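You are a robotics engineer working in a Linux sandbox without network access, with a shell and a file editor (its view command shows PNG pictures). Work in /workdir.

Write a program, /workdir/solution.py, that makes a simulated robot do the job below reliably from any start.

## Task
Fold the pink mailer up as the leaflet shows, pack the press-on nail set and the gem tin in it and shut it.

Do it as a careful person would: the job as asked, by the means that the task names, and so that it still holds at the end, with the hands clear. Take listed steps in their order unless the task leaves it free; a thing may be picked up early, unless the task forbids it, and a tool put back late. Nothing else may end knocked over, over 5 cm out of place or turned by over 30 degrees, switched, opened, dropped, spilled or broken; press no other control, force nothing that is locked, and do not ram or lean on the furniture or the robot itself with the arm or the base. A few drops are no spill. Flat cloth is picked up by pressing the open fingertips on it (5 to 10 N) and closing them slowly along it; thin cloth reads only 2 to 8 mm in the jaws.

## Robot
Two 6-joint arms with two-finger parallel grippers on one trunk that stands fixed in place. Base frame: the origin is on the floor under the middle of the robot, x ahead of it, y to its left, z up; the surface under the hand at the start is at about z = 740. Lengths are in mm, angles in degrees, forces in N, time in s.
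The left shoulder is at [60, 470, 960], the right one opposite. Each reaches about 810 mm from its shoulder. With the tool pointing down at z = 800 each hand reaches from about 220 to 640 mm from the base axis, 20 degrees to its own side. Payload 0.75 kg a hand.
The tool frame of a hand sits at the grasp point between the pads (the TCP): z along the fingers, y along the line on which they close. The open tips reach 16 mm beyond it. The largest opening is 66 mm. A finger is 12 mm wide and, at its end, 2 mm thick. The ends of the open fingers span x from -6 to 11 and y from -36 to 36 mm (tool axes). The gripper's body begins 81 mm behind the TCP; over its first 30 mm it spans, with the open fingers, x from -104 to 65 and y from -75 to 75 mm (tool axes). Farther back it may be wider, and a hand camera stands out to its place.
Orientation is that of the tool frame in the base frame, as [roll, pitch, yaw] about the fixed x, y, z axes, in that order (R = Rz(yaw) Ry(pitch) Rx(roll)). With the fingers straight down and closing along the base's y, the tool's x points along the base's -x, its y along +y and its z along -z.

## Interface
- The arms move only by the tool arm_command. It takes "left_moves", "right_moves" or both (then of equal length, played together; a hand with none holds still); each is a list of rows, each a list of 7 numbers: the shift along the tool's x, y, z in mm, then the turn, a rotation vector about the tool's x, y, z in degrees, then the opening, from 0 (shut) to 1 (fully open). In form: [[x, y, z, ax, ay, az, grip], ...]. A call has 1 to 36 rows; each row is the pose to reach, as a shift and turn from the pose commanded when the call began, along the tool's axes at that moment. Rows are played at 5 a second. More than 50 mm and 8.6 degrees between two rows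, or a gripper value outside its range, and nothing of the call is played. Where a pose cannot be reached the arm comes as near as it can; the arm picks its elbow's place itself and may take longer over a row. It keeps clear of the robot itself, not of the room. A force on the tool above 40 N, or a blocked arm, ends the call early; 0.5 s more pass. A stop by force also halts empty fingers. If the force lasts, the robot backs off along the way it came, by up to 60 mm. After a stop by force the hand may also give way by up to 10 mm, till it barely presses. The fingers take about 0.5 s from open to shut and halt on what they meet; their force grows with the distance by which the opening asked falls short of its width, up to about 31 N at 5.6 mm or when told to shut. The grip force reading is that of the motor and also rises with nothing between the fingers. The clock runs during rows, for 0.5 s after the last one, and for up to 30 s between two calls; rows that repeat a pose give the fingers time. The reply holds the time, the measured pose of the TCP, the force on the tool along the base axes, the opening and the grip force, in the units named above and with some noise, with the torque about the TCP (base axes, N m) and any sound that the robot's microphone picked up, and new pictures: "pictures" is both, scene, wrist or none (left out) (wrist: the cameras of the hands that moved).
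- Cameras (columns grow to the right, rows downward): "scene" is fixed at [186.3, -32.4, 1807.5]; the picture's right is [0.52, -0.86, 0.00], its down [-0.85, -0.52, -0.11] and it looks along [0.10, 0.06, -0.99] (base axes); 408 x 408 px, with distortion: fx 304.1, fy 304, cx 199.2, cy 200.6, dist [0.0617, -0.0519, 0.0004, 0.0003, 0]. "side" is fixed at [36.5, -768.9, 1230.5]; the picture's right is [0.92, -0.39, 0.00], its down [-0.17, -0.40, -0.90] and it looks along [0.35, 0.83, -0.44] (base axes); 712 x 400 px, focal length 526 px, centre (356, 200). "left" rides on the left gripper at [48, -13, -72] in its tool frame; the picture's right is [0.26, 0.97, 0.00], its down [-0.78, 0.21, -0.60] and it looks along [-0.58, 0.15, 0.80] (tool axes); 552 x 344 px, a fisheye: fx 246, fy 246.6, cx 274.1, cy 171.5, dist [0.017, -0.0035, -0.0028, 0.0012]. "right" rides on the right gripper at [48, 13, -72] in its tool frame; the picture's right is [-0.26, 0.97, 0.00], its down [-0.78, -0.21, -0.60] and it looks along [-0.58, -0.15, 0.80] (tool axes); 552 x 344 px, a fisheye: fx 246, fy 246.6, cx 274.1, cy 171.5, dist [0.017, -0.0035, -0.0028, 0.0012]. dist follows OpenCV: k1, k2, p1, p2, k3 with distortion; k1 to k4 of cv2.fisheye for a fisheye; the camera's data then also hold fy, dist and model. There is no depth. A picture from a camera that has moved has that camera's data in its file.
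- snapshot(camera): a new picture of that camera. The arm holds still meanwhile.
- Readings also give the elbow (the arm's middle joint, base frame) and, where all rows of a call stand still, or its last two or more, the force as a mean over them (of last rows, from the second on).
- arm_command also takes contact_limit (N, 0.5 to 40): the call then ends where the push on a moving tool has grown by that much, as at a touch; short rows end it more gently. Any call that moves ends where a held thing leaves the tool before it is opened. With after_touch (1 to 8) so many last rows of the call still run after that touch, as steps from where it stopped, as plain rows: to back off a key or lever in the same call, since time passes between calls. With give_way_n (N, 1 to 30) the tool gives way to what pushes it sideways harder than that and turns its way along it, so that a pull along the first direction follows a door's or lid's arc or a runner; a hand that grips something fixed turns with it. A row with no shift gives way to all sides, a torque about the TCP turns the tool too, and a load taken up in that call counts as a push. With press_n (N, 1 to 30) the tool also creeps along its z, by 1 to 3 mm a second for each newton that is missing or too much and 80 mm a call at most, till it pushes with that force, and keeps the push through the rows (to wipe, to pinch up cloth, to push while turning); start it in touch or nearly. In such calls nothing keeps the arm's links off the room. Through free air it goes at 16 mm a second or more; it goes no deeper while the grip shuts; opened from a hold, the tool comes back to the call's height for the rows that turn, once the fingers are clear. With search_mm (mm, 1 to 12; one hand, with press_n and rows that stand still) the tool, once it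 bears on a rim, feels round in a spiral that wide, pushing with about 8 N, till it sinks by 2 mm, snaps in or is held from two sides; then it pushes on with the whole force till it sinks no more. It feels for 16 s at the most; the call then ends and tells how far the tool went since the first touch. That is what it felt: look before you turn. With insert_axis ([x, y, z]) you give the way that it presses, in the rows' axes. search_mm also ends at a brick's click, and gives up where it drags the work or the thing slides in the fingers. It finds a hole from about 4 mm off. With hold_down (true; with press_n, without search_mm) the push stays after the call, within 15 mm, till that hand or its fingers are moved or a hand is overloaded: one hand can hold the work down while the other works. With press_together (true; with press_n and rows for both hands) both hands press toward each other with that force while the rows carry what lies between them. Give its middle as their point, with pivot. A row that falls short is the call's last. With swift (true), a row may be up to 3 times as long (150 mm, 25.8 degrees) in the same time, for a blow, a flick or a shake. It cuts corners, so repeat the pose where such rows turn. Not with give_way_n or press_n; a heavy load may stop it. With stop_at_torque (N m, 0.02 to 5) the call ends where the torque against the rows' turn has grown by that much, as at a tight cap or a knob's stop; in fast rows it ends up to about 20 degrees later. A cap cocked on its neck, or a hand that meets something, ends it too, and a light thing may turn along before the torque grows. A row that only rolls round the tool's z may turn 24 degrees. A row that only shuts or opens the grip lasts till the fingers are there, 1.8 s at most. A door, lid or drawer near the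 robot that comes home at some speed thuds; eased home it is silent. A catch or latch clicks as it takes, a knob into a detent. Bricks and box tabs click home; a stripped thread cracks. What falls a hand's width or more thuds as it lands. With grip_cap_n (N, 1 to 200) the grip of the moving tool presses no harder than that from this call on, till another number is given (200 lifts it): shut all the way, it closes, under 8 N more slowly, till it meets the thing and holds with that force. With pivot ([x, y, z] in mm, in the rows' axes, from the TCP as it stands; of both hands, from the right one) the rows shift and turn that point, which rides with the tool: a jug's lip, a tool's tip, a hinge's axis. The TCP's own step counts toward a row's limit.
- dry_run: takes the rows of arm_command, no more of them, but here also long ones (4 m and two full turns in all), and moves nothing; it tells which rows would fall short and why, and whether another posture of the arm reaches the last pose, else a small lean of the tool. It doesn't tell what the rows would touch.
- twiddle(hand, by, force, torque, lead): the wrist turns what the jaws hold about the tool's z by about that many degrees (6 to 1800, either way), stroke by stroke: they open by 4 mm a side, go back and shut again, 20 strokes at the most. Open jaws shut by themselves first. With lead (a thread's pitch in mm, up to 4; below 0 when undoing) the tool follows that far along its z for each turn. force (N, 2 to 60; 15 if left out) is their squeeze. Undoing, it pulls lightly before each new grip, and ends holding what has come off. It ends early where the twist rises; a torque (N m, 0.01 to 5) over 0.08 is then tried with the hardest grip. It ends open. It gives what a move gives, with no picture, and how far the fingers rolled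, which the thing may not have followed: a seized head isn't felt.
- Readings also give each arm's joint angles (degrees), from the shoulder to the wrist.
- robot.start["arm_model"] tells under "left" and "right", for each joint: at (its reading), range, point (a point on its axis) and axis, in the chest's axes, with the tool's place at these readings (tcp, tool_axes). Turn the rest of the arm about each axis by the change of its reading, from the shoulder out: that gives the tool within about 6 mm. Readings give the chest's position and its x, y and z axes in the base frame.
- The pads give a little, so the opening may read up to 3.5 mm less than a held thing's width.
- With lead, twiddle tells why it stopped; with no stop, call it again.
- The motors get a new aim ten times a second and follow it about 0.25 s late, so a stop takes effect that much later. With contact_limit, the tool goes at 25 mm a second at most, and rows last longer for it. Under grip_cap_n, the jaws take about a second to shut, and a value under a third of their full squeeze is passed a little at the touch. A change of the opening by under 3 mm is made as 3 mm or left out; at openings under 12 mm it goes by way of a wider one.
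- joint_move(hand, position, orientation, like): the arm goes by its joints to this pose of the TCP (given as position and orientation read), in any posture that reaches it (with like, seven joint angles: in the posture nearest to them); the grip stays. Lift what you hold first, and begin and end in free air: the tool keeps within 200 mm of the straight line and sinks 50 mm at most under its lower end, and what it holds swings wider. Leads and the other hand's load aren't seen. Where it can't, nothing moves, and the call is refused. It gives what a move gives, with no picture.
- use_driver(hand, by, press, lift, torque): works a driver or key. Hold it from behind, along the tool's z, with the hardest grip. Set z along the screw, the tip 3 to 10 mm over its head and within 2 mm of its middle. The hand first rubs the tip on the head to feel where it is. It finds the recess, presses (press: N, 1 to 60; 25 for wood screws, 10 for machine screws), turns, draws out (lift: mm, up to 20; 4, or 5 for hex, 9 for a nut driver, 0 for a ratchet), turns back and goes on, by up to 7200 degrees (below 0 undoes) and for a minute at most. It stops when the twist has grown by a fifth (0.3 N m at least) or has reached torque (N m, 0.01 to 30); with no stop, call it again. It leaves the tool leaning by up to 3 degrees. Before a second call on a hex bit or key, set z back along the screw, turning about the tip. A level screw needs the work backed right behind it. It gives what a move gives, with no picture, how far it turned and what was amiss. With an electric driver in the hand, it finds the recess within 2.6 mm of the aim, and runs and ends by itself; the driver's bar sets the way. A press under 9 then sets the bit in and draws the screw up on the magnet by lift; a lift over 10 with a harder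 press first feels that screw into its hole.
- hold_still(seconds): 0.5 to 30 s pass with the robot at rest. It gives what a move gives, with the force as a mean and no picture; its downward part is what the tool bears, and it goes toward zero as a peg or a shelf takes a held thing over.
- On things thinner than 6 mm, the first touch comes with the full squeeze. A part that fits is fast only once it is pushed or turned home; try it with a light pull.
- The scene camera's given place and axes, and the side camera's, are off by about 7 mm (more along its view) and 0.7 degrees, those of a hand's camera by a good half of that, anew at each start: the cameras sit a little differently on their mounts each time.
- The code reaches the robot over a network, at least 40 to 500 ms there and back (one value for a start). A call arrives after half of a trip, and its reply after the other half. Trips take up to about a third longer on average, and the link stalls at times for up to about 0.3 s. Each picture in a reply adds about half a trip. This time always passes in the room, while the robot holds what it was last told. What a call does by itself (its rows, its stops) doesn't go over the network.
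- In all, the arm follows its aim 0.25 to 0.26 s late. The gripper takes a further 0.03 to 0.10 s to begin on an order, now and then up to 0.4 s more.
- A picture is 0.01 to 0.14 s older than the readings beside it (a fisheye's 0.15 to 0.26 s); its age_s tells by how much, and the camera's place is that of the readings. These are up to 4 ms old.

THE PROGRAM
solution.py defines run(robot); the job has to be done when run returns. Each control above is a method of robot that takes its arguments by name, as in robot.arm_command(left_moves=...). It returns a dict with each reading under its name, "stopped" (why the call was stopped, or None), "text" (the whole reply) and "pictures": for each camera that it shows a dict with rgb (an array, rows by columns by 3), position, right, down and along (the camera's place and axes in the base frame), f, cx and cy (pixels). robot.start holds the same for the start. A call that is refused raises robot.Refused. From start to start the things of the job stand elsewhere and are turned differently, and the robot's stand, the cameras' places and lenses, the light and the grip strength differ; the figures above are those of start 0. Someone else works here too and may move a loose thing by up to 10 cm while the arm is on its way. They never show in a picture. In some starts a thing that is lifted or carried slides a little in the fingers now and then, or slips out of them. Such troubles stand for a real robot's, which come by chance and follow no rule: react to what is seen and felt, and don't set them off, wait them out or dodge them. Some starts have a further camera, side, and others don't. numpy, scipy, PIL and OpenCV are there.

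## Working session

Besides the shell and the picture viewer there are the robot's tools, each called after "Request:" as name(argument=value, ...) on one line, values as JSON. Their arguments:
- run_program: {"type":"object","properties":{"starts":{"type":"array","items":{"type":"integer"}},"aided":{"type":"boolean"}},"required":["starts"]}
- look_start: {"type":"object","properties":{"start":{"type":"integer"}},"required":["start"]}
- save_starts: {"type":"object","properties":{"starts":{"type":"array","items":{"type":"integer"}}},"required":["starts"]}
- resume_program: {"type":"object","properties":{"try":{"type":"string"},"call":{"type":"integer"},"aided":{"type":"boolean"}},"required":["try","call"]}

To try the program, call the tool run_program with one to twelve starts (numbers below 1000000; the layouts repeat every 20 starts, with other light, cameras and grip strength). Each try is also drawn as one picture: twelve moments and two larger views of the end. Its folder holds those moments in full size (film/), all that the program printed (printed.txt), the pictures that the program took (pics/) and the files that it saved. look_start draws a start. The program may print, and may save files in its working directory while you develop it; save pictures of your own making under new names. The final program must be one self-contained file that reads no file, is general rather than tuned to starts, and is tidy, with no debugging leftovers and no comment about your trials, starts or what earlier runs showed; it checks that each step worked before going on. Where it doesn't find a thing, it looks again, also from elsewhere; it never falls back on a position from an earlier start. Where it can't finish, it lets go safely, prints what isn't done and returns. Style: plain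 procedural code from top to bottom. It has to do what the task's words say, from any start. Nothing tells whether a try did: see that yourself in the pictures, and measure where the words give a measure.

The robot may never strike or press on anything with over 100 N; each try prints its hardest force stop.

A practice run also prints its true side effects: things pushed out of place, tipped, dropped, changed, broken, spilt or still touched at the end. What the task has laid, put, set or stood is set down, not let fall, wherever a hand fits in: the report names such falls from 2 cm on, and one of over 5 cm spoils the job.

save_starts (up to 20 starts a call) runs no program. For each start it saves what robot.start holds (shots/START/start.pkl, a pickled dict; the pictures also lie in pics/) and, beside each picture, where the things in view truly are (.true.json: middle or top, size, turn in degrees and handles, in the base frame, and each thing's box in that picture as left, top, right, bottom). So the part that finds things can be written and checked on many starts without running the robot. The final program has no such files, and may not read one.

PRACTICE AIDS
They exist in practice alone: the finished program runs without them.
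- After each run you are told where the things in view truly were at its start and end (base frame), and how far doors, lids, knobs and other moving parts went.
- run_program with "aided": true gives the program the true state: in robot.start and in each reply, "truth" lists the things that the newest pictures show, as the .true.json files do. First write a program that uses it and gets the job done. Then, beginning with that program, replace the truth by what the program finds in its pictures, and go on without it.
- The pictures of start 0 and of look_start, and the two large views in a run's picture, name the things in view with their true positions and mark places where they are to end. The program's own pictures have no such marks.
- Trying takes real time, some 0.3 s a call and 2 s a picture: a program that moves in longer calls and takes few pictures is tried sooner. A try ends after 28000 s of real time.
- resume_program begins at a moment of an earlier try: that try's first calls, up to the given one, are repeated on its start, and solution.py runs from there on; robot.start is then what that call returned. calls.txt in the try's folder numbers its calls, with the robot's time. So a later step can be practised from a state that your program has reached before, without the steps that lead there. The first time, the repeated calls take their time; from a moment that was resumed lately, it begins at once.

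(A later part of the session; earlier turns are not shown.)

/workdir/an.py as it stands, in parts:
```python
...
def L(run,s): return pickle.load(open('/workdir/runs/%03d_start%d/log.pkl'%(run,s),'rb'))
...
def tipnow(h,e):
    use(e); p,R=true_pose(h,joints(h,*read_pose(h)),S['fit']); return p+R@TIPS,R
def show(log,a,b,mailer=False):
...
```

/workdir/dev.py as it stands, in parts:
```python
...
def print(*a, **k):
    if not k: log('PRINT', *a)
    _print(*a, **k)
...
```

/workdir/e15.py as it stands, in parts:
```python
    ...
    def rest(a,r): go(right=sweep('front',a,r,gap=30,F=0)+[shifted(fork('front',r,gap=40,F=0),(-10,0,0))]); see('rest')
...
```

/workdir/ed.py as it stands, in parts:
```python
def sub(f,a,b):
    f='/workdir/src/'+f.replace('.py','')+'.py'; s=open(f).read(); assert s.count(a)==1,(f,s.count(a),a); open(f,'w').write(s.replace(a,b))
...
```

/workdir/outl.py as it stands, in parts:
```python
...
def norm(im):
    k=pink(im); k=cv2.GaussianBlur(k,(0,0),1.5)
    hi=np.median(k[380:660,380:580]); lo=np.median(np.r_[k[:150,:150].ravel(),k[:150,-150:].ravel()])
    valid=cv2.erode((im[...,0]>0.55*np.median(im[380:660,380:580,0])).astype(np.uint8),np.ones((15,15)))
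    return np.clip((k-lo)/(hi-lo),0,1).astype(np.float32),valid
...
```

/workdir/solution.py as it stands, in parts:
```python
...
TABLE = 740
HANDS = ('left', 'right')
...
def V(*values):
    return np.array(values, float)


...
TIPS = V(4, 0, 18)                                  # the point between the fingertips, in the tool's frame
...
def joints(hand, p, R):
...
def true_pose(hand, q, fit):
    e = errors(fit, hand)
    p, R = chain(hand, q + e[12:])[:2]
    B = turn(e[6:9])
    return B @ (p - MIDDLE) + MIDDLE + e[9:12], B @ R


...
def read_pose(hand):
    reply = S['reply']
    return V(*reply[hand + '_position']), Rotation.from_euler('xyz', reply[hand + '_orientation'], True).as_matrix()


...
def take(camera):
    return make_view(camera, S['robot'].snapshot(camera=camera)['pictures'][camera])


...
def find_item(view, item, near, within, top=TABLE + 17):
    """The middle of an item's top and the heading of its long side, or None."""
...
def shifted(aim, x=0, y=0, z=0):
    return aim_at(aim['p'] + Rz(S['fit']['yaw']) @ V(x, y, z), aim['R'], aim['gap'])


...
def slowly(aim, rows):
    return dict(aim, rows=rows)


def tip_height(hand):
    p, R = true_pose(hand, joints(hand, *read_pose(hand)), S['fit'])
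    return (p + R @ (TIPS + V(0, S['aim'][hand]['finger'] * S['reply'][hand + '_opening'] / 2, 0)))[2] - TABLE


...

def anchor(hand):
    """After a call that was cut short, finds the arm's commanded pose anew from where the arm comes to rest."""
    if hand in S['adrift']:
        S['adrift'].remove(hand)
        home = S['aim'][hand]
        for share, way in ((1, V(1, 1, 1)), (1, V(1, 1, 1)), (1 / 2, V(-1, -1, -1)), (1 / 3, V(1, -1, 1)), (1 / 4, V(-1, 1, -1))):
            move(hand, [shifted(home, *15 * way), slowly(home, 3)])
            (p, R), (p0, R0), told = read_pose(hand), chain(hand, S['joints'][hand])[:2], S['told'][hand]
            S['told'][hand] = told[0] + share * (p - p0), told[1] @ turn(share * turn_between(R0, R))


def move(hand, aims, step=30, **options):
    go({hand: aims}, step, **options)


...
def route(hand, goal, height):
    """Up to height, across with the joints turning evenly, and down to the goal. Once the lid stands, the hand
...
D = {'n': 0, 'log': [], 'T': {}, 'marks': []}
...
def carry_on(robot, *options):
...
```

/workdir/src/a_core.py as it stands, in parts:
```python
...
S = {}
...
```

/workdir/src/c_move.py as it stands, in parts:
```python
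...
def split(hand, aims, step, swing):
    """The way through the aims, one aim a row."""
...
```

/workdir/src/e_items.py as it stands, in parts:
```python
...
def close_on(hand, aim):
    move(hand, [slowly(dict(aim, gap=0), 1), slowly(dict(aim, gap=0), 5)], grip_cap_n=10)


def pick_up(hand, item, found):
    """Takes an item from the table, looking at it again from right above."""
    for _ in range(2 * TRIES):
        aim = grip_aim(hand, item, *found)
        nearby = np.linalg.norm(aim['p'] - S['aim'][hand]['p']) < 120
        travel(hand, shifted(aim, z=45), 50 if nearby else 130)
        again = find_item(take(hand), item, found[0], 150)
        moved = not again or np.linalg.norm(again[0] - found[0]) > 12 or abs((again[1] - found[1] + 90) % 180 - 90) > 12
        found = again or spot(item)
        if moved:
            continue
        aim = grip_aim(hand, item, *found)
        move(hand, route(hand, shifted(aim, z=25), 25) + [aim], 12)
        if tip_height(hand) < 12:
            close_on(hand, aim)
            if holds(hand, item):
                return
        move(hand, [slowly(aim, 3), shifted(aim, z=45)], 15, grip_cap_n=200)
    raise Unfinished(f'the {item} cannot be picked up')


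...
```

```bash
cd /workdir; ./ov 098; grep -n "item\|##" runs/098_start16/log.txt | tail -32; tail -22 runs/098_start17/log.txt | cut -c1-200
```

```text
098_start1 lay_o@0 creasl@90 rfronr@123 rbackl@144 drag@176 earsl@183 earsr@211 sidel@239 sider@309 packn@350 packg@372 tuckr@394 wingl@413 wingr@433 shutr@453 => The mailer is folded, packed and shut.
    478 see slr (403 -2 1)e(-1.9 -1.1 0.3) l=96/92 t=89/88 lwi=91/92 rwi=104/90 d0.01
098_start3 lay_o@0 creasl@96 rfronr@146 rbackl@190 drag@222 earsl@229 earsr@257 sidel@285 sider@355 packn@396 packg@447 tuckr@469 wingl@488 wingr@509 shutr@529 => The mailer is folded, packed and shut.
    554 see slr (402 -3 4)e(-2.0 -2.8 -0.8) l=96/92 t=89/88 lwi=96/92 rwi=100/91 d0.00
098_start6 lay_o@0 creasl@96 rfronr@129 rbackl@162 drag@194 earsl@201 earsr@229 sidel@257 sider@327 packn@372 packg@395 tuckr@417 wingl@437 wingr@457 shutr@477 => The mailer is folded, packed and shut.
    502 see slr (403 1 -1)e(0.4 3.7 -0.3) l=86/92 t=89/88 lwi=91/89 rwi=91/92 d0.00
098_start7 lay_o@0 creasl@101 rfronr@134 rbackl@155 drag@187 earsl@194 earsr@222 sidel@250 sider@320 packn@365 packg@392 tuckr@414 wingl@434 wingr@454 shutr@474 => The mailer is folded, packed and shut.
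    499 see slr (404 -3 2)e(-1.4 2.7 -0.1) l=86/92 t=91/88 lwi=96/92 rwi=96/91 d0.00
098_start16 lay_o@0 creasl@97 rfronr@130 rbackl@181 drag@213 earsl@220 earsr@248 sidel@276 sider@346 packn@391 => The job is not finished: the nail set cannot be picked up.
    391 see slr (401 3 1)e(-4.5 1.6 -0.3) d0.01
098_start17 lay_o@0 creasr@122 rfronl@156 rbackr@176 drag@208 earsl@215 earsr@243 sidel@271 sider@334 packn@379 packg@405 tuckr@433 wingl@459 wingr@491 shutr@523 => The mailer is folded, packed and shut.
    566 see slr (399 171 -60)e(1.0 1.2 -0.2) l=91/92 t=108/88 lwi=91/90 rwi=75/91 d0.02
098_start18 lay_o@0 creasl@82 rfronr@115 rbackl@149 drag@181 earsl@188 earsr@216 sidel@244 sider@328 packn@373 packg@395 tuckr@417 wingl@436 wingr@456 shutr@476 => The mailer is folded, packed and shut.
    501 see slr (394 1 -0)e(0.5 2.6 0.9) l=93/92 t=83/88 lwi=96/92 rwi=100/92 d0.00
098_start19 lay_o@0 creasl@89 rfronr@122 rbackl@143 drag@175 earsl@182 earsr@210 sidel@238 sider@308 packn@357 packg@385 tuckr@413 wingl@439 wingr@465 shutr@491 => The mailer is folded, packed and shut.
    528 see slr (414 1 0)e(2.0 -0.7 0.2) l=96/92 t=89/88 lwi=100/90 rwi=100/91 d0.00
1:0 ## lay_out  t=0
3:29 item s nail (318 -299 748) None
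4:31 item l nail (318 -299 748) None
5:33 item r nail (318 -299 748) e(-2.2 -2.1)a-2
6:35 item r nail (318 -299 748) e(-4.2 -0.9)a-0
7:41 item s nail (320 -333 748) None
8:43 item l nail (320 -333 748) None
9:45 item r nail (320 -333 748) e(-2.4 -2.8)a3
10:47 item s gem  (308 363 748) e(-2.0 0.9)
14:97 ## start_creases left t=235
19:130 ## raise_front right t=329
25:181 ## raise_back left t=512
30:213 ## drag (6, 10, 2) t=602
32:220 ## fold_ears left t=617
37:248 ## fold_ears right t=705
42:276 ## fold_side left t=797
53:346 ## fold_side right t=982
60:391 ## pack nail set t=1102
61:393 item s nail (320 -333 748) None
62:395 item l nail (320 -333 748) None
63:397 item r nail (320 -333 748) e(-2.4 -2.5)a2
64:399 item r nail (320 -333 748) e(-3.1 -1.1)a-2
65:403 item r nail (320 -333 748) e(-3.0 -2.2)a-1
66:407 item r nail (320 -333 748) e(-2.9 -2.2)a-2
67:411 item r nail (320 -333 748) e(-3.2 -2.3)a-1
68:415 item r nail (320 -333 748) e(-3.1 -2.2)a-1
69:419 item r nail (320 -333 748) e(-2.8 -2.5)a-1
70:423 item r nail (320 -333 748) e(-3.1 -2.2)a-2
71:427 item r nail (320 -333 748) e(-3.0 -2.3)a-1
454 see sr (415 2 -2)e(3.4 2.0 -0.6) l=-2/0 t=65/66 lwt=90/94 liw=90/85 rwt=90/94 riw=90/86 d0.00
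459 see slr (414 2 -1)e(2.4 2.3 0.1) lwt=90/94 liw=90/85 rwt=90/94 riw=90/86 d0.01
459 ## fold_wing left t=1155
465 see slr (415 3 -1)e(1.7 2.1 0.1) lwt=90/94 liw=90/85 rwt=90/94 riw=90/86 d0.01
471 see slr (415 3 -1)e(1.8 1.9 0.3) lwt=90/94 liw=90/85 rwt=90/94 riw=90/86 d0.01
477 see sl (416 4 -0)e(2.9 3.5 0.9) lwt=90/94 liw=90/85 rwt=90/94 riw=90/85 d0.01
486 see sl (417 4 -0)e(3.6 3.4 1.0) l=-1/-1 lwt=90/94 liw=90/85 lwi=93/90 rwt=90/94 riw=90/85 d0.01
491 see slr (416 3 -1)e(2.7 1.5 0.3) lwt=90/94 liw=90/85 lwi=93/90 rwt=90/94 riw=90/85 d0.01
491 ## fold_wing right t=1238
497 see slr (416 3 -1)e(2.8 2.2 0.3) lwt=90/94 liw=90/85 rwt=90/94 riw=90/85 d0.01
503 see slr (416 2 -1)e(2.7 2.0 0.4) lwt=90/94 liw=90/85 rwt=90/94 riw=90/85 d0.01
509 see sr (418 -0 -2)e(4.5 -0.1 -0.6) lwt=90/94 liw=90/85 rwt=90/94 riw=90/85 d0.01
518 see sr (418 -1 -1)e(3.5 0.5 -0.2) l=1/-1 lwt=90/94 liw=90/85 rwt=90/94 riw=90/85 rwi=93/91 d0.01
523 see slr (418 0 -0)e(2.7 1.5 0.5) lwt=90/94 liw=90/85 rwt=90/94 riw=90/85 d0.01
523 ## shut right t=1323
529 see slr (418 2 -1)e(2.7 1.2 0.3) lwt=90/94 liw=90/85 rwt=90/94 riw=90/85 d0.01
535 see slr (418 3 -0)e(1.8 1.7 0.5) lwt=90/94 liw=90/85 rwt=90/94 riw=90/85 d0.01
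540 see sr (419 1 -1)e(3.2 0.5 -0.3) rwt=90/94 riw=90/85 d0.01
548 see sr (418 1 -1)e(1.7 0.1 0.3) l=42/40 rwt=90/94 riw=90/85 d0.01
549 SHORT right hand  row 12 (row 12: the arm is stretched; short by 8.0 mm and 0.0 degrees)
566 see slr (399 171 -60)e(1.0 1.2 -0.2) l=91/92 t=108/88 lwt=90/95 liw=90/84 lwi=91/90 rwt=90/94 riw=90/85 rwi=75/91 d0.02
PRINT The mailer is folded, packed and shut.
```

View /workdir/runs/098_start16/film.png

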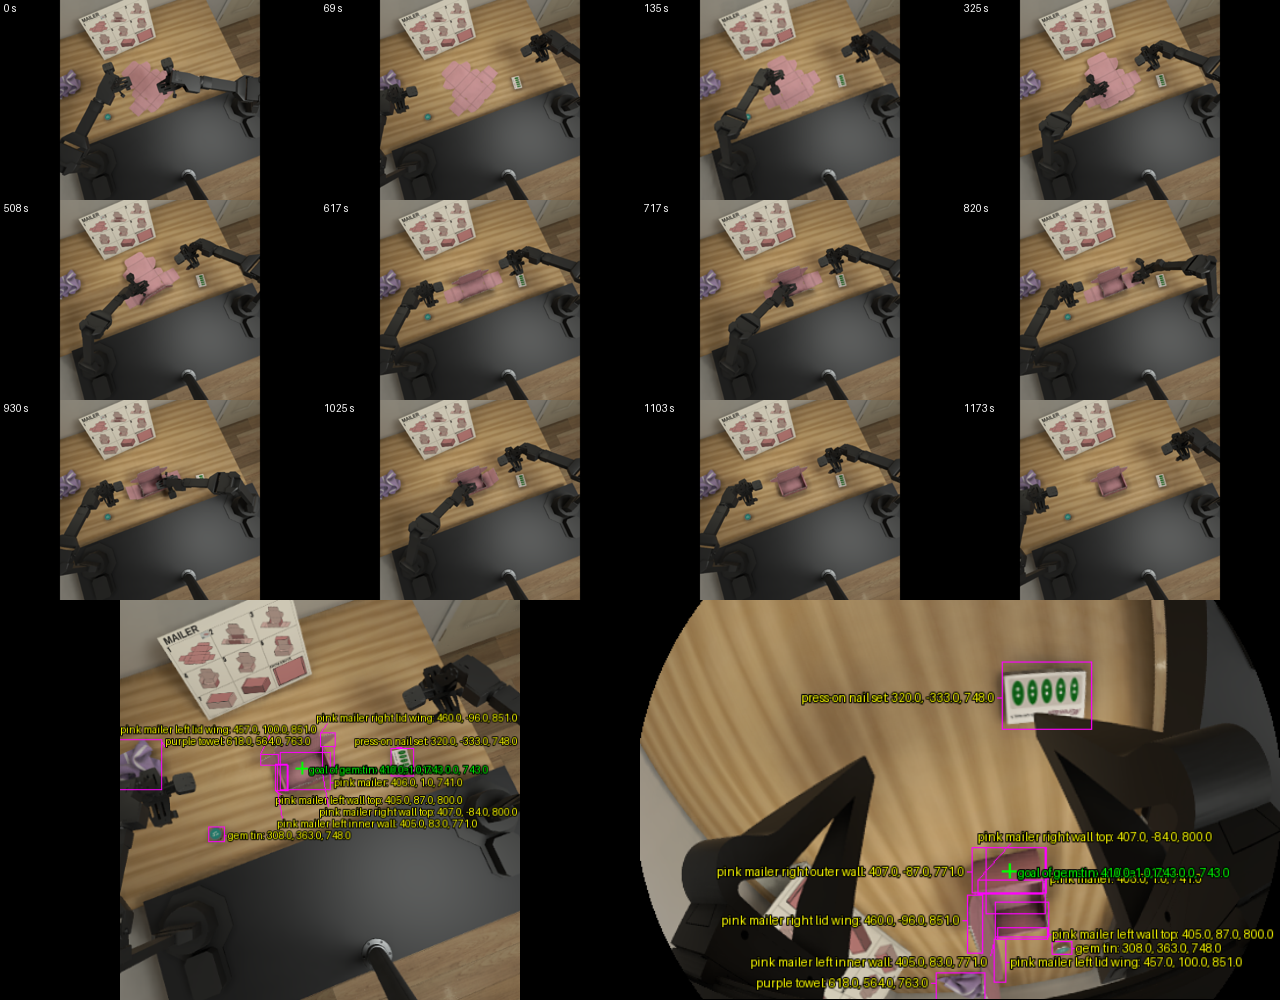

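```bash
cd /workdir && cat an.py; python - <<'EOF'
from an import *
l=L('098',16)
show(l,397,408,True)
show(l,33,41,True)
EOF
```

```text
import pickle, glob, sys, numpy as np
from tools import *
np.set_printoptions(precision=1, suppress=True, linewidth=200)
src=''.join(open(f).read() for f in sorted(glob.glob('/workdir/src/*.py')))
exec(src)
def L(run,s): return pickle.load(open('/workdir/runs/%03d_start%d/log.pkl'%(run,s),'rb'))
def use(e):
    S.clear(); S.update(e[1]['S']); S['reply']=e[2]
def tipnow(h,e):
    use(e); p,R=true_pose(h,joints(h,*read_pose(h)),S['fit']); return p+R@TIPS,R
def show(log,a,b,mailer=False):
    for e in log[a:b+1]:
        if e[0]!='arm_command': print(e[1]['n'],e[0]); continue
        r=e[2]; o='%d t%.0f'%(e[1]['n'],r['time'])
        for h in HANDS:
            p,R=tipnow(h,e); A=S['aim'][h]; MR,Mt=placing(S['fit']) if mailer else (np.eye(3),V(0,0,740))
            o+=' |%s%2d aim%s err%s F%s g%.0f'%(h[0],len(e[1]['kw'].get(h+'_moves',[])),np.round(MR.T@(A['p']-Mt)).astype(int),MR.T@(p-A['p']),np.round(MR.T@r[h+'_force']).astype(int),r[h+'_opening'])
        print(o, r['stopped'] or '')Traceback (most recent call last):
  File "<stdin>", line 2, in <module>
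  File "/workdir/an.py", line 6, in L
    def L(run,s): return pickle.load(open('/workdir/runs/%03d_start%d/log.pkl'%(run,s),'rb'))
                                          ~~~~~~~~~~~~~~~~~~~~~~~~~~~~~~~~~~~~^~~~~~~~
TypeError: %d format: a real number is required, not str
```

```bash
cd /workdir && python - <<'EOF'
from an import *
l=L('098',17)
show(l,535,566,True)
EOF
```

```text
Traceback (most recent call last):
  File "<stdin>", line 2, in <module>
  File "/workdir/an.py", line 6, in L
    def L(run,s): return pickle.load(open('/workdir/runs/%03d_start%d/log.pkl'%(run,s),'rb'))
                                          ~~~~~~~~~~~~~~~~~~~~~~~~~~~~~~~~~~~~^~~~~~~~
TypeError: %d format: a real number is required, not str
```

View /workdir/runs/098_start17/film.png

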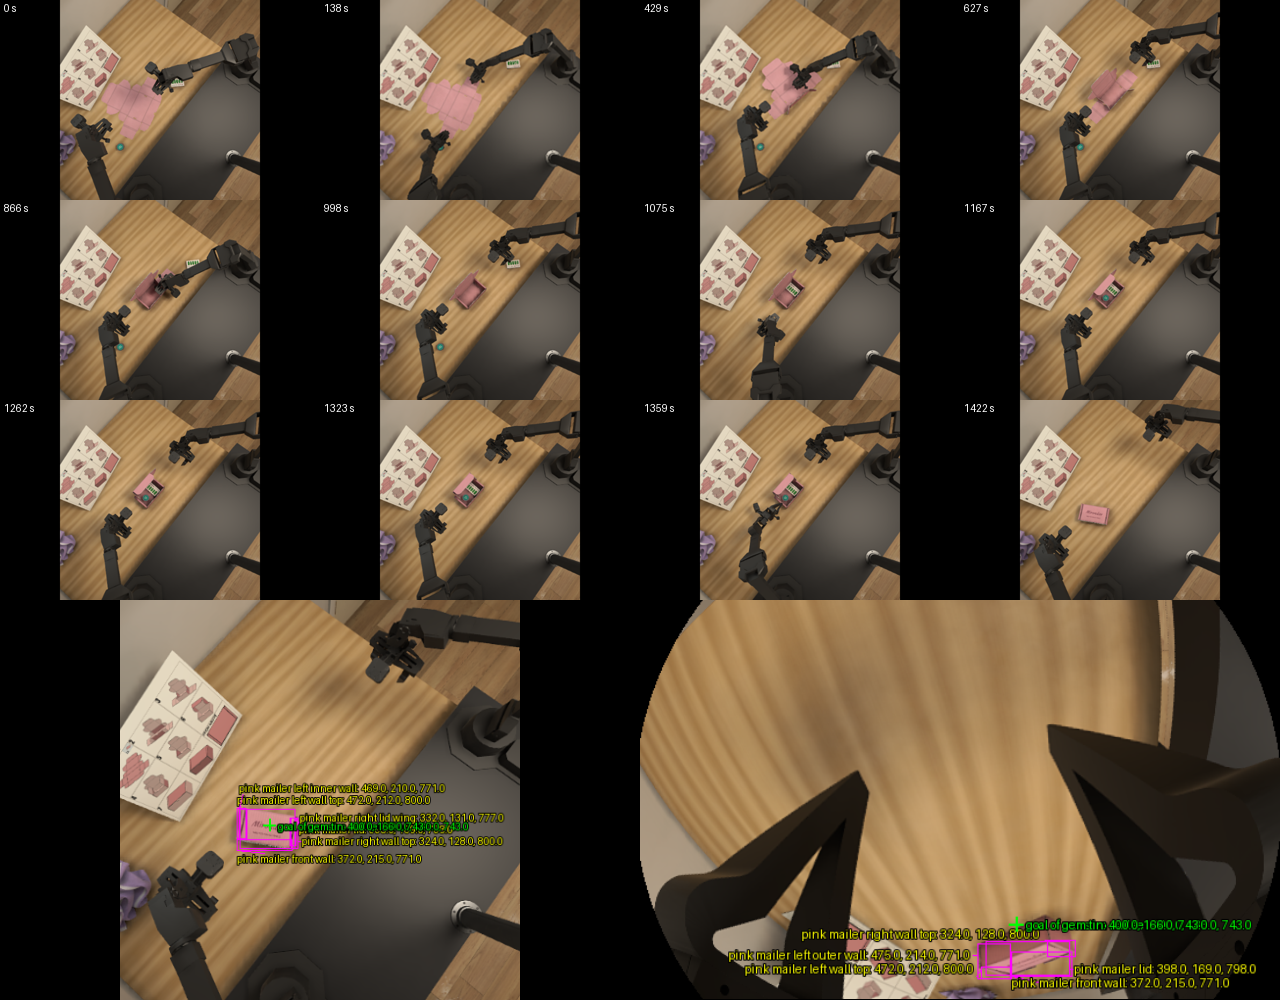

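```bash
cd /workdir && python - <<'EOF'
from an import *
l=L(98,16)
show(l,397,408,True)
show(l,33,41,True)
l=L(98,17)
show(l,535,566,True)
for e in l[548:562]:
    print(e[1]['n'], [x for x in e[2]['text'].split('\n') if 'reach' in x or 'heard' in x or 'slid' in x][:2])
EOF
```

```text
397 snapshot
398 t1116 |l 0 aim[-47 398 160] err[-2.  -1.2  0.2] F[ 5  1 -1] g64 |r19 aim[ -93 -337   50] err[-2.2  4.2  1.3] F[3 1 3] g66 
399 snapshot
400 t1118 |l 0 aim[-47 398 160] err[-2.2 -1.3  0.3] F[ 4  0 -2] g64 |r 9 aim[ -94 -335    5] err[-2.1  6.4 12.4] F[-5 -4 40] g66 
401 t1121 |l 0 aim[-47 398 160] err[-2.3 -1.3  0.2] F[ 1 -1 -1] g64 |r 7 aim[ -94 -335   50] err[-1.8  4.8 14. ] F[-1  0 -6] g66 
402 t1122 |l 0 aim[-47 398 160] err[-2.3 -1.3  0.2] F[ 1 -1  0] g64 |r 5 aim[ -94 -335   50] err[-1.4  5.1 14.8] F[-1  1 -5] g66 
403 snapshot
404 t1125 |l 0 aim[-47 398 160] err[-2.3 -1.3  0.2] F[ 1 -1 -1] g64 |r 9 aim[ -93 -336    5] err[ 1.5  7.6 15.3] F[0 2 3] g66 
405 t1127 |l 0 aim[-47 398 160] err[-2.4 -1.3  0.2] F[ 2 -1  0] g64 |r 7 aim[ -93 -336   50] err[-2.2  5.1 14.5] F[-2  0 -6] g66 
406 t1129 |l 0 aim[-47 398 160] err[-2.4 -1.3  0.2] F[ 1 -1  0] g64 |r 5 aim[ -93 -336   50] err[-1.8  5.  15.6] F[-1  1 -6] g66 
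407 snapshot
408 t1132 |l 0 aim[-47 398 160] err[-2.4 -1.3  0.2] F[ 2 -1  0] g64 |r 9 aim[ -93 -336    5] err[ 1.1  8.  15.8] F[1 0 3] g66 
33 snapshot
34 t78 |l 0 aim[165 362 160] err[-2.1 -1.7  0.5] F[ 4 -3  0] g66 |r20 aim[-192 -242   50] err[-0.1  4.6  1.9] F[3 0 4] g66 
35 snapshot
36 t81 |l 0 aim[165 362 160] err[-2.2 -1.6  0.5] F[ 4 -3 -1] g66 |r 9 aim[-194 -240    5] err[-2.2  4.5  0.9] F[-1  0  3] g66 
37 t84 |l 0 aim[165 362 160] err[-2.3 -1.5  0.5] F[ 4 -3 -2] g66 |r 6 aim[-194 -240    5] err[-1.8  4.7 -0. ] F[0 0 3] g53 
38 t86 |l 0 aim[165 362 160] err[-2.4 -1.4  0.5] F[ 3 -3 -1] g66 |r 9 aim[-210 -274    5] err[-1.9  3.7  0.3] F[0 1 4] g53 
39 t88 |l 0 aim[165 362 160] err[-2.5 -1.4  0.5] F[ 4 -3 -1] g66 |r 8 aim[-210 -274   65] err[-0.5  2.2  0.8] F[-1  1 -5] g66 
40 t93 |l19 aim[210 339 190] err[-0.5  1.8 -0.4] F[-5  4 -2] g66 |r19 aim[-159 -371  190] err[-1.7  2.  -2. ] F[ 0  0 -6] g66 
41 snapshot
535 snapshot
536 t1355 |l26 aim[-28  80  87] err[ 0.5  1.  -2.4] F[-6  4  5] g0 |r 0 aim[ -26 -243  135] err[1.8 1.7 4.1] F[ 3 -1 -3] g66 
537 t1357 |l 9 aim[-18  80  65] err[ 2.2  1.4 -2.3] F[-8  6 21] g0 |r 0 aim[ -26 -243  135] err[2.  2.  4.5] F[ 2  1 -3] g66 
538 t1359 |l 0 aim[-18  80  65] err[ 2.2  1.4 -2.7] F[-8  6 20] g0 |r 5 aim[   0 -240  135] err[-0.2  0.2  3. ] F[-7 -2 -1] g66 
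539 snapshot
540 snapshot
541 t1362 |l 0 aim[-21  81  65] err[ 2.2  1.4 -2.7] F[-7  5 21] g0 |r11 aim[ 76 -25 175] err[-3.1  4.3 -5.3] F[-16 -11  -1] g0 
542 t1363 |l 0 aim[-21  81  65] err[ 2.2  1.2 -2.7] F[-7  4 20] g0 |r 3 aim[ 71   0 138] err[1.8 1.7 1.8] F[-15 -13   0] g0 
543 t1369 |l28 aim[-21  81  65] err[ 2.5  1.2 -2.6] F[-7  4 19] g0 |r28 aim[-23   0  81] err[ 6.3 -0.5  3.7] F[3 0 6] g0 
544 hold_still
545 t1375 |l 0 aim[-21  81  65] err[ 2.6  1.  -2.6] F[-7  4 19] g0 |r 9 aim[ 17 -22 160] err[-0.   0.7 -4. ] F[11 11  0] g0 
546 t1378 |l 0 aim[-21  81  65] err[ 2.6  1.  -2.5] F[-3  3 19] g0 |r11 aim[   0 -240  135] err[1.4 2.7 2.1] F[10  4 -2] g66 
547 snapshot
548 snapshot
549 t1382 |l 0 aim[-18  82  65] err[ 2.7  1.  -2.6] F[-3  2 18] g0 |r13 aim[ 12 -19 168] err[ 0.8 -6.2 -1.4] F[-8 -6  2] g63 
550 t1383 |l 0 aim[-18  82  65] err[ 2.7  0.9 -2.6] F[-4  3 18] g0 |r 1 aim[ 12 -19 168] err[ -3.7  -1.7 -13.3] F[11  8 -2] g63 
551 t1384 |l 0 aim[-18  82  65] err[ 2.7  0.9 -2.6] F[-3  3 19] g0 |r 3 aim[ -9   0 133] err[-4.5 -0.7 -1.8] F[ 7  5 -1] g63 
552 t1389 |l 0 aim[-18  82  65] err[ 3.1  0.8 -2.5] F[-6  3 19] g0 |r22 aim[-43   0  69] err[ 1.5 -3.9 -1.2] F[5 5 1] g66 
553 t1391 |l 9 aim[-18 147  90] err[ 0.6  1.7 -3.7] F[ 8 -3 -9] g0 |r 0 aim[-43   0  69] err[-7.6  1.  -3.5] F[2 4 0] g66 
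554 t1392 |l 0 aim[-18 147  90] err[ 0.3  1.8 -3.5] F[ 7 -4 -9] g0 |r 1 aim[-44   0  63] err[-6.4  0.3 -1.2] F[1 2 6] g66 
555 t1394 |l 0 aim[-18 147  90] err[ 0.2  1.8 -3.3] F[ 6 -4 -9] g0 |r 6 aim[-46   0  50] err[-6.3 -0.7 -3.2] F[ 1  3 13] g66 
556 hold_still
557 t1402 |l 0 aim[-18 147  90] err[-0.4  1.9 -2.6] F[ 3 -3 -7] g0 |r10 aim[-56 -60 110] err[-2.8 -1.  -2. ] F[ 5  9 -3] g66 
558 t1408 |l25 aim[  0 240 135] err[ 0.7  1.8 -2.9] F[ 9 -4 -2] g66 |r25 aim[   0 -240  135] err[-3.1 -0.   0.5] F[-8 -3  0] g66 
559 t1409 |l 0 aim[  0 240 135] err[ 0.5  1.8 -2.9] F[ 9 -4 -1] g66 |r 4 aim[   0 -240  135] err[-3.1  2.4 -1.1] F[ 9  6 -2] g66 
560 t1411 |l 0 aim[  0 240 135] err[ 0.3  1.9 -2.8] F[ 8 -3 -2] g66 |r 4 aim[   0 -240  135] err[ 0.5 -1.7 -0. ] F[ 9  5 -2] g66 
561 t1412 |l 0 aim[  0 240 135] err[ 0.2  1.9 -2.8] F[ 8 -4 -3] g66 |r 4 aim[   0 -240  135] err[-1.1 -2.   0.1] F[-7 -4  0] g66 
562 t1414 |l 0 aim[  0 240 135] err[ 0.3  1.8 -3. ] F[ 8 -3 -2] g66 |r 4 aim[   0 -240  135] err[ 0.3 -1.2  1.3] F[2 0 4] g66 
563 t1415 |l 0 aim[  0 240 135] err[ 0.1  1.8 -2.9] F[ 7 -3 -2] g66 |r 4 aim[   0 -240  135] err[-1.9  0.5 -1.7] F[-3  0 -4] g66 
564 snapshot
565 snapshot
566 snapshot
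548 []
549 ['right hand out of reach, approached as far as the arm can: row 12 (row 12: the arm is stretched; short by 8.0 mm and 0.0 degrees)']
550 []
551 []
552 []
553 []
554 []
555 []
556 []
557 []
558 []
559 []
560 []
561 []
```

```bash
cd /workdir && python - <<'EOF'
from an import *
l=L(98,16)
print(l[400][2]['text'][:1200]); print(l[400][2]['stopped'])
print(l[401][2]['text'][:300])
# tracking error of hover and grip poses in all pick-ups of the last two batches
for run,ss in ((93,(0,8,9,10,11,12,14,15)),(98,(1,3,6,7,16,17,18,19))):
  for s in ss:
    l=L(run,s); o=''
    for i,e in enumerate(l[:-1]):
        if e[0]=='arm_command' and l[i+1][0]=='arm_command' and l[i+1][1]['kw'].get('grip_cap_n')==10:
            h='left' if 'left_moves' in l[i+1][1]['kw'] else 'right'
            p,R=tipnow(h,e); A=S['aim'][h]
            o+=' %d%s e%.1f z%.1f F%.0f'%(i,h[0],(p-A['p'])@A['R'][:,1],(p-A['p'])[2],e[2][h+'_force'][2])
    print(run,s,o)
EOF
grep -n "rest =" -A3 src_bak_092/f_fold.py | tail -8; grep -n "def shut" -A22 src_bak_092/f_fold.py; grep -h "item" runs/098_start*/log.txt | awk '{print $3,$4,$NF}' | grep None | sort | uniq -c
```

```text
time: 1118.2
left_position: [350.7, 392.1, 918.5]
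left_orientation: [179.7, 3.3, 89.0]
left_force: [4.1, 0.1, -1.5]
left_ft_torque: [0.05, -0.06, -0.13]
left_opening: 63.5
left_finger_force: 0.1
left_joint angles: [12.9, -4.6, 0.0, 123.7, 3.6, 60.0, -79.9]
left_elbow: [93.9, 462.0, 1264.2]
right_position: [323.8, -324.3, 774.0]
right_orientation: [175.4, -15.0, 170.5]
right_force: [-5.0, -3.9, 40.0]
right_ft_torque: [-1.33, 0.93, 0.15]
right_opening: 66.0
right_finger_force: 0.0
right_joint angles: [21.2, 22.0, 0.0, 124.1, 16.3, 45.6, 18.7]
right_elbow: [215.9, -409.0, 1216.0]
right joints allow a turn about the tool's z of: [150.0, -190.0]
chest position: [-0.5, 0.2, 960.0]
chest axes: [[1.0, 0.0, 0.0005], [0.0, 1.0, -0.0004], [-0.0005, 0.0004, 1.0]]
None
time: 1120.8
left_position: [350.6, 392.1, 918.4]
left_orientation: [179.7, 3.3, 89.0]
left_force: [1.3, -0.9, -0.9]
left_ft_torque: [0.07, -0.04, 0.01]
left_opening: 63.5
left_finger_force: 0.2
left_joint angles: [12.9, -4.6, 0.0, 123.7, 3.6, 60.0, -79.9]
left_elbow: [93.9, 462.0, 1264.2]
right_pos
93 0  31r e0.3 z0.2 F3 388r e-0.6 z0.6 F4 412r e-3.2 z1.8 F3 440l e4.9 z4.0 F4
93 8  34l e1.2 z2.7 F2 373r e0.5 z1.9 F3 395l e0.5 z1.4 F4
93 9  32r e1.1 z2.0 F3 377r e2.8 z0.8 F3 399l e2.7 z-0.2 F4 423l e2.6 z1.2 F3 432l e1.3 z1.6 F4
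93 10  32r e2.3 z1.3 F3 398r e4.5 z0.7 F3 421l e-0.3 z1.4 F4
93 11  36r e0.5 z1.4 F4 404r e0.2 z-0.2 F4 426l e1.7 z1.4 F3
93 12  36r e2.8 z1.9 F4 374r e3.9 z-1.0 F4 396l e-0.9 z1.3 F3
93 14  36r e-1.6 z1.8 F5 377r e-1.7 z1.3 F4 399l e-0.1 z1.4 F4
93 15  38l e0.9 z3.5 F4 383r e-1.3 z2.3 F4 405l e-0.6 z0.8 F3
98 1  32r e1.5 z-0.1 F3 355r e1.1 z-1.2 F3 377l e2.2 z0.6 F3
98 3  32r e2.5 z-1.3 F3 429r e3.5 z-0.5 F4 452l e0.4 z2.0 F4
98 6  32r e3.4 z0.7 F3 377r e3.9 z-0.9 F4 400l e3.9 z0.8 F4
98 7  32r e1.4 z0.5 F4 374r e3.5 z0.4 F3 397l e-0.3 z1.5 F2
98 16  36r e2.5 z0.9 F3
98 17  31r e3.4 z1.4 F2 43r e0.2 z-0.6 F3 388r e-0.0 z2.4 F4 416l e2.0 z1.6 F4
98 18  378r e1.5 z1.4 F3 400l e0.6 z2.5 F4
98 19  31r e-0.2 z0.8 F3 368r e0.1 z0.4 F3 396l e-0.8 z0.9 F5
424:    rest = at(V(-14, 87 * SIDE[holder], 61.5) - R @ V(-10.9, 0, -12), R, 44)
425-    travel(holder, shifted(rest, 0, 80 * SIDE[holder], 25), 90)
426-    hold(holder, rest, 18, 0)
427-    look(hand)
480:def shut(hand):
481-    holder = OTHER[hand]
482-    hold(holder, at((-15, 84 * SIDE[holder], 62), lean(holder, 50, 0)), 19, 90)
483-    look(hand)
484-    for _ in attempts(lambda: fold('lid') > 33, 'the lid does not bend'):
485-        lower_lid(hand)
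486-        look(hand, lid=44)
487-    close_lid(hand)
488-    release(holder, 60)
489-    look(*HANDS, lid=90, tuck=89, left_wing=91, right_wing=91)
490-    if fold('lid') < 83 or fold('tuck') < 78:
491-        raise Stopped('the lid sprang open')
492-    if min(fold('left wing'), fold('right wing')) < 60:
493-        raise Unfinished('a wing of the lid sticks out')
494-
495-
      8 l nail None
      8 s nail None
```

```bash
cd /workdir && cat ed.py && python - <<'EOF'
from ed import *
sub('c_move','''def tip_height(hand):
    p, R = true_pose(hand, joints(hand, *read_pose(hand)), S['fit'])
    return (p + R @ (TIPS + V(0, S['aim'][hand]['finger'] * S['reply'][hand + '_opening'] / 2, 0)))[2] - TABLE
''','''def fingertips(hand, finger=0):
    p, R = true_pose(hand, joints(hand, *read_pose(hand)), S['fit'])
    return p + R @ (TIPS + V(0, finger * S['reply'][hand + '_opening'] / 2, 0))


def tip_height(hand):
    return fingertips(hand, S['aim'][hand]['finger'])[2] - TABLE


def miss(hand):
    return fingertips(hand) - S['aim'][hand]['p']
''')
sub('c_move','''    """After a call that was cut short, finds the arm's commanded pose anew from where the arm comes to rest."""
    if hand in S['adrift']:
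        S['adrift'].remove(hand)
''','''    """In free air: if a call was cut short or the arm gave way, finds its commanded pose anew from where it rests."""
    if hand in S['adrift'] or np.linalg.norm(miss(hand)) > 10:
        S['adrift'].discard(hand)
''')
sub('e_items','''        again = find_item(take(hand), item, found[0], 150)
''','''        anchor(hand)
        again = find_item(take(hand), item, found[0], 150)
''')
sub('e_items','''        move(hand, route(hand, shifted(aim, z=25), 25) + [aim], 12)
        if tip_height(hand) < 12:
            close_on(hand, aim)
''','''        move(hand, route(hand, shifted(aim, z=30), 25) + [shifted(aim, z=20)], 12)
        aim['p'] -= miss(hand) * V(1, 1, 0)
        move(hand, [slowly(shifted(aim, z=17), 2), shifted(aim, z=4)], 7)
        if tip_height(hand) < 14 and S['reply'][hand + '_force'][2] < 12:
            close_on(hand, aim)
''')
sub('e_items','''    move(hand, [slowly(dict(aim, gap=0), 1), slowly(dict(aim, gap=0), 5)], grip_cap_n=10)''','''    move(hand, [slowly(aim, 2), slowly(dict(aim, gap=0), 1), slowly(dict(aim, gap=0), 5)], grip_cap_n=10)''')
EOF
cat > x2.py <<'EOF'
def main(robot):
    real_shut = shut
    def shut2(hand):
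        D['watch'] = (1,'left')
        try: return real_shut(hand)
        finally: D['watch'] = None
    shut2.__name__ = 'shut'
    globals()['shut'] = shut2
    D['until']='fold_tuck right'
    carry_on(robot,('098_start17',523),('098_start16',391))
real_see=see
def see(tag='',*c):
    D['hands']=HANDS; real_see(tag,*c)
EOF
./mk x2.py && python -c "import ast;ast.parse(open('solution.py').read())"; grep -n "def pick_up" -A28 src/e_items.py
```

```text
def sub(f,a,b):
    f='/workdir/src/'+f.replace('.py','')+'.py'; s=open(f).read(); assert s.count(a)==1,(f,s.count(a),a); open(f,'w').write(s.replace(a,b))
def redef(f,name,text):
    import re
    f='/workdir/src/'+f.replace('.py','')+'.py'; s=open(f).read(); a=s.index('def %s('%name)
    m=re.search(r'\n\n\n',s[a:]); b=a+m.start() if m else len(s)
    text=text.strip('\n')
    open(f,'w').write(s[:a]+text+s[b:] if text else s[:a]+s[b+3:])
42:def pick_up(hand, item, found):
43-    """Takes an item from the table, looking at it again from right above."""
44-    for _ in range(2 * TRIES):
45-        aim = grip_aim(hand, item, *found)
46-        nearby = np.linalg.norm(aim['p'] - S['aim'][hand]['p']) < 120
47-        travel(hand, shifted(aim, z=45), 50 if nearby else 130)
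48-        anchor(hand)
49-        again = find_item(take(hand), item, found[0], 150)
50-        moved = not again or np.linalg.norm(again[0] - found[0]) > 12 or abs((again[1] - found[1] + 90) % 180 - 90) > 12
51-        found = again or spot(item)
52-        if moved:
53-            continue
54-        aim = grip_aim(hand, item, *found)
55-        move(hand, route(hand, shifted(aim, z=30), 25) + [shifted(aim, z=20)], 12)
56-        aim['p'] -= miss(hand) * V(1, 1, 0)
57-        move(hand, [slowly(shifted(aim, z=17), 2), shifted(aim, z=4)], 7)
58-        if tip_height(hand) < 14 and S['reply'][hand + '_force'][2] < 12:
59-            close_on(hand, aim)
60-            if holds(hand, item):
61-                return
62-        move(hand, [slowly(aim, 3), shifted(aim, z=45)], 15, grip_cap_n=200)
63-    raise Unfinished(f'the {item} cannot be picked up')
64-
65-
66-def let_go(hand):
67-    aim = dict(S['aim'][hand], gap=66)
68-    move(hand, [slowly(aim, 4), shifted(aim, z=60)], 20, grip_cap_n=200)
69-
70-
```

Request:
resume_program(try="098_start17", call=523, aided=true)

```text
start 17: the program ran to its end; ended at 1427 s after 86 calls; force stops 0; side effects: none; picture: runs/099_start17/film.png
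truly, at the start (base frame, mm): pink mailer middle [406.0, 109.0, 741.0], turned -75.0 degrees; press-on nail set middle [319.0, -176.0, 748.0], turned 45.0 degrees; pink mailer inside top [410.0, 110.0, 743.0], turned -75.0 degrees; gem tin middle [337.0, 379.0, 748.0], turned -102.0 degrees; pink mailer right front ear middle [356.0, -15.0, 741.0], turned to -0.0 degrees (shut 90.0, open 0.0); pink mailer right wall top middle [444.0, -37.0, 741.0], turned to -0.0 degrees (shut 90.0, open 0.0); pink mailer right outer wall middle [436.0, -5.0, 741.0], turned to -0.0 degrees (shut 90.0, open 0.0); pink mailer right inner wall middle [452.0, -68.0, 741.0], turned to -0.0 degrees (shut 90.0, open 0.0); pink mailer front wall middle [328.0, 89.0, 741.0], turned to 0.0 degrees (shut 90.0, open 0.0); pink mailer left inner wall middle [360.0, 286.0, 741.0], turned to -0.0 degrees (shut 90.0, open 0.0); pink mailer left wall top middle [368.0, 255.0, 741.0], turned to -0.0 degrees (shut 90.0, open 0.0); pink mailer right back ear middle [510.0, 25.0, 741.0], turned to 0.0 degrees (shut 90.0, open 0.0); pink mailer left back ear middle [456.0, 233.0, 741.0], turned to 0.0 degrees (shut 90.0, open 0.0); pink mailer left outer wall middle [376.0, 223.0, 741.0], turned to -0.0 degrees (shut 90.0, open 0.0); pink mailer left lid wing middle [536.0, 245.0, 741.0], turned to 0.0 degrees (shut 90.0, open 0.0); pink mailer back wall middle [484.0, 130.0, 741.0], turned to -0.0 degrees (shut 90.0, open 0.0)
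truly, at the end (base frame, mm): pink mailer middle [398.0, 169.0, 741.0], turned -150.0 degrees; press-on nail set middle [360.0, 151.0, 751.0], turned 121.0 degrees; pink mailer inside top [400.0, 166.0, 743.0], turned -150.0 degrees; gem tin middle [393.0, 194.0, 751.0], turned 126.0 degrees; pink mailer left front ear middle [456.0, 237.0, 770.0], turned to 89.5 degrees (shut 90.0, open 0.0); pink mailer left wall top middle [471.0, 212.0, 800.0], turned to 94.8 degrees (shut 90.0, open 0.0); pink mailer front wall middle [372.0, 214.0, 771.0], turned to 89.3 degrees (shut 90.0, open 0.0); pink mailer tuck flap middle [373.0, 212.0, 770.0], turned to 88.1 degrees (shut 90.0, open 0.0); pink mailer left lid wing middle [465.0, 207.0, 777.0], turned to 89.8 degrees (shut 90.0, open 0.0); pink mailer left outer wall middle [474.0, 214.0, 771.0], turned to 89.6 degrees (shut 90.0, open 0.0); pink mailer left inner wall middle [468.0, 210.0, 771.0], turned to 84.4 degrees (shut 90.0, open 0.0); pink mailer lid middle [398.0, 169.0, 798.0], turned to 91.5 degrees (shut 90.0, open 0.0); pink mailer left back ear middle [485.0, 187.0, 769.0], turned to 89.5 degrees (shut 90.0, open 0.0); pink mailer right front ear middle [309.0, 152.0, 770.0], turned to 90.0 degrees (shut 90.0, open 0.0); pink mailer right wall top middle [324.0, 127.0, 800.0], turned to 94.0 degrees (shut 90.0, open 0.0); pink mailer right lid wing middle [332.0, 130.0, 777.0], turned to 90.8 degrees (shut 90.0, open 0.0)
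truly, parts that move: pink mailer right front ear turns from 90 (shut) to 0 (open) degrees: -0 at the start, -66.4 to 171.8 on the way, 90 at the end; pink mailer right wall top turns from 90 (shut) to 0 (open) degrees: -0 at the start, -0.1 to 98.9 on the way, 94 at the end; pink mailer right outer wall turns from 90 (shut) to 0 (open) degrees: -0 at the start, -0 to 90.7 on the way, 89.6 at the end; pink mailer right inner wall turns from 90 (shut) to 0 (open) degrees: -0 at the start, -0 to 110.1 on the way, 85.3 at the end; pink mailer front wall turns from 90 (shut) to 0 (open) degrees: 0 at the start, 0 to 157.3 on the way, 89.3 at the end; pink mailer left inner wall turns from 90 (shut) to 0 (open) degrees: -0 at the start, -1.1 to 110.7 on the way, 84.4 at the end; pink mailer left wall top turns from 90 (shut) to 0 (open) degrees: -0 at the start, -0.1 to 98.2 on the way, 94.8 at the end; pink mailer right back ear turns from 90 (shut) to 0 (open) degrees: 0 at the start, -59.1 to 172 on the way, 90 at the end
The mailer is folded, packed and shut.
```

```bash
cd /workdir; cut -c1-230 runs/099_start17/log.txt | sed 's/ lfe=90//; s/ low=90 lwt=94 liw=85//; s/ rfe=90//; s/ row=90 rwt=94 riw=85//'; cat pv.py
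```

```text
resume 098_start17 523
523 ## shut right t=1323
529 see slr (418 2 -1)e(2.6 1.5 0.3) lwt=90/94 liw=90/85 rwt=90/94 riw=90/85 d0.01
535 see slr (418 3 -1)e(3.0 1.8 0.3) lwt=90/94 liw=90/85 rwt=90/94 riw=90/85 d0.01
538 w L(-26 82 85) e(2 2 -2) F(-7 4 4) R(-24 -241 139) e(1 2 4) F(2 -1 -5) | f=90 b=90 t=65 lbe=90 lwi=90 rbe=90 rwi=91 | (415 1 741) -1.0 
541 w L(-17 81 63) e(1 1 -2) F(-8 6 20) R(-23 -241 139) e(2 2 4) F(2 0 -4) | f=90 b=90 t=65 lbe=90 low=90 lwt=92 liw=87 lwi=90 rbe=90 rwi=91 | (415 1 741) -1.0 
544 w L(-17 81 62) e(1 1 -3) F(-9 5 20) R(0 -240 138) e(0 -0 3) F(-8 -3 0) | f=90 b=90 t=65 lbe=90 low=90 lwt=91 liw=88 lwi=90 rbe=90 rwi=91 | (415 1 741) -1.0 
546 see sr (419 2 -1)e(4.0 0.8 -0.3) rwt=90/94 riw=90/85 d0.01
549 w L(-19 82 62) e(1 1 -3) F(-7 5 19) R(74 -20 174) e(-2 5 -1) F(-4 -3 1) | f=90 b=90 t=65 lfe=91 lbe=91 low=90 lwt=91 liw=88 lwi=90 rbe=90 rwi=91 | (415 1 741) -1.0 
552 w L(-19 82 62) e(1 1 -3) F(-8 5 21) R(72 2 141) e(2 2 2) F(-16 -12 -1) | f=90 b=90 t=65 lfe=91 lbe=91 low=90 lwt=91 liw=88 lwi=90 rbe=90 rwi=91 | (415 1 741) -1.0 
555 w L(-18 81 62) e(2 1 -3) F(-3 5 21) R(-17 -0 85) e(6 -0 4) F(1 -1 4) | f=90 b=91 l=70 t=65 lfe=91 lbe=91 low=90 lwt=90 liw=90 lwi=90 rbe=90 rwi=91 | (416 1 741) -1.0 
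559 w L(-18 81 62) e(2 1 -3) F(-7 3 20) R(17 -22 156) e(0 1 -5) F(11 9 -2) | f=90 b=91 l=40 t=65 lfe=91 lbe=91 low=90 lwt=89 liw=90 lwi=90 rbe=90 rwi=91 | (416 1 741) -1.0 
562 w L(-18 82 62) e(2 1 -3) F(-6 4 20) R(1 -237 137) e(1 3 2) F(9 3 -3) | f=90 b=91 l=40 t=65 lfe=91 lbe=91 low=90 lwt=89 liw=90 lwi=90 rbe=90 rwi=91 | (416 1 741) -1.0 
564 see sr (418 1 -1)e(1.6 0.3 0.4) l=42/40 rwt=90/94 riw=90/85 d0.01
565 SHORT right hand  row 12 (row 12: joint 2 at its end (1 is at the shoulder); short by 8.0
568 w L(-15 82 62) e(2 1 -3) F(-5 4 20) R(8 -20 157) e(-4 -1 -12) F(7 5 -4) | f=90 b=91 l=40 t=65 lfe=91 lbe=91 low=90 lwt=89 liw=90 lwi=90 rbe=90 rwi=91 | (416 1 741) -1.0 
571 w L(-15 82 62) e(2 1 -3) F(-5 5 20) R(-15 -5 123) e(-6 -5 -10) F(9 6 -3) | f=90 b=91 l=44 t=65 lfe=91 lbe=91 low=90 lwt=89 liw=90 lwi=90 rbe=90 rwi=91 | (416 1 741) -1.0 
574 w L(-15 82 62) e(2 1 -3) F(-6 3 20) R(-43 -5 66) e(-0 -5 -3) F(5 5 2) | f=89 b=91 l=74 t=102 lfe=91 lbe=91 low=90 lwt=89 liw=90 lwi=90 rbe=90 rwi=91 | (416 1 741) -1.0 
577 w L(-17 149 86) e(1 2 -4) F(9 -3 -9) R(-52 -0 64) e(-9 -0 -4) F(1 3 1) | f=89 b=91 l=74 t=99 lfe=89 lbe=90 low=90 lwt=80 liw=99 lwi=90 rbe=90 rwi=91 | (416 75 753) -1.0 8
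580 w L(-17 149 86) e(0 2 -4) F(6 -4 -8) R(-52 -1 60) e(-7 -1 -3) F(0 1 5) | f=89 b=91 l=74 t=97 lfe=89 lbe=90 low=90 lwt=80 liw=100 lwi=90 rbe=90 rwi=91 | (416 75 753) -1.0 8
583 w L(-17 149 86) e(0 2 -4) F(6 -4 -10) R(-52 -1 47) e(-7 -1 -3) F(-1 0 12) | f=89 b=91 l=74 t=97 lfe=89 lbe=90 low=90 lwt=79 liw=100 lwi=90 rbe=90 rwi=91 | (416 75 753) -1.0 8
587 w L(-18 149 87) e(-1 2 -3) F(4 -1 -8) R(-60 -61 108) e(-4 -1 -3) F(4 10 -2) | f=89 b=91 l=92 t=88 lfe=89 lbe=90 low=90 lwt=79 liw=100 lwi=90 rbe=90 rwi=91 | (415 76 754) -1.0 8
590 w L(1 242 132) e(1 2 -3) F(10 -4 -2) R(-5 -241 136) e(-5 -1 1) F(-8 -3 -0) | f=89 b=91 l=92 t=88 lbe=90 low=90 lwt=95 liw=84 lwi=90 rbe=90 rwi=91 | (398 169 741) -60.0 
593 w L(1 243 132) e(1 3 -3) F(11 -4 -1) R(-5 -238 134) e(-5 2 -1) F(9 5 -2) | f=89 b=91 l=92 t=88 lbe=90 low=90 lwt=95 liw=84 lwi=90 rbe=90 rwi=91 | (398 169 741) -60.0 
596 w L(1 243 132) e(1 3 -3) F(9 -4 -2) R(-0 -242 135) e(-0 -2 -0) F(9 5 -2) | f=89 b=91 l=92 t=88 lbe=90 low=90 lwt=95 liw=84 lwi=90 rbe=90 rwi=91 | (398 169 741) -60.0 
599 w L(0 243 132) e(0 3 -3) F(8 -3 -1) R(-1 -242 136) e(-1 -2 1) F(-7 -5 -0) | f=89 b=91 l=92 t=88 lbe=90 low=90 lwt=95 liw=84 lwi=90 rbe=90 rwi=91 | (398 169 741) -60.0 
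602 w L(0 243 132) e(0 3 -3) F(8 -3 -3) R(1 -242 136) e(1 -2 1) F(1 -0 3) | f=89 b=91 l=92 t=88 lbe=90 low=90 lwt=95 liw=84 lwi=90 rbe=90 rwi=91 | (398 169 741) -60.0 
605 w L(0 243 132) e(0 3 -3) F(7 -2 -2) R(-2 -240 133) e(-2 0 -2) F(-1 -0 -4) | f=89 b=91 l=92 t=88 lbe=90 low=90 lwt=95 liw=84 lwi=90 rbe=90 rwi=91 | (398 169 741) -60.0 
608 see slr (397 169 -59)e(-0.7 0.3 0.6) f=95/89 l=90/92 t=86/88 lwt=90/95 liw=90/84 lwi=71/90 rwt=90/94 riw=90/85 rwi=88/91 d0.02
PRINT The mailer is folded, packed and shut.
import sys,glob
from tools import *
# pv.py run cam first last cols scale [x0 y0 x1 y1]
run,cam,a,b,cols,scale=sys.argv[1],sys.argv[2],int(sys.argv[3]),int(sys.argv[4]),int(sys.argv[5]),float(sys.argv[6])
d=glob.glob('/workdir/runs/%s*'%run)[0]
l=pickle.load(open(d+'/log.pkl','rb')); ims=[]
for e in l:
    if a<=e[1]['n']<=b:
        for c,p in (e[2].get('pictures') or {}).items():
            if c in cam.split(','):
                im=p['rgb'].copy()
                if len(sys.argv)>7: x0,y0,x1,y1=map(int,sys.argv[7:11]); im=im[y0:y1,x0:x1].copy()
                im=cv2.resize(im,None,fx=scale,fy=scale,interpolation=cv2.INTER_CUBIC if scale>1 else cv2.INTER_AREA)
                cv2.putText(im,str(e[1]['n']),(3,14),0,0.5,(255,255,0),1); ims.append(im)
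sheet(ims,cols,'/workdir/t.png')
```

```bash
cd /workdir && python pv.py 099 left 536 587 3 0.8 && python -c "
from PIL import Image; print(Image.open('/workdir/t.png').size)"
```

```text
(1326, 1375)
```

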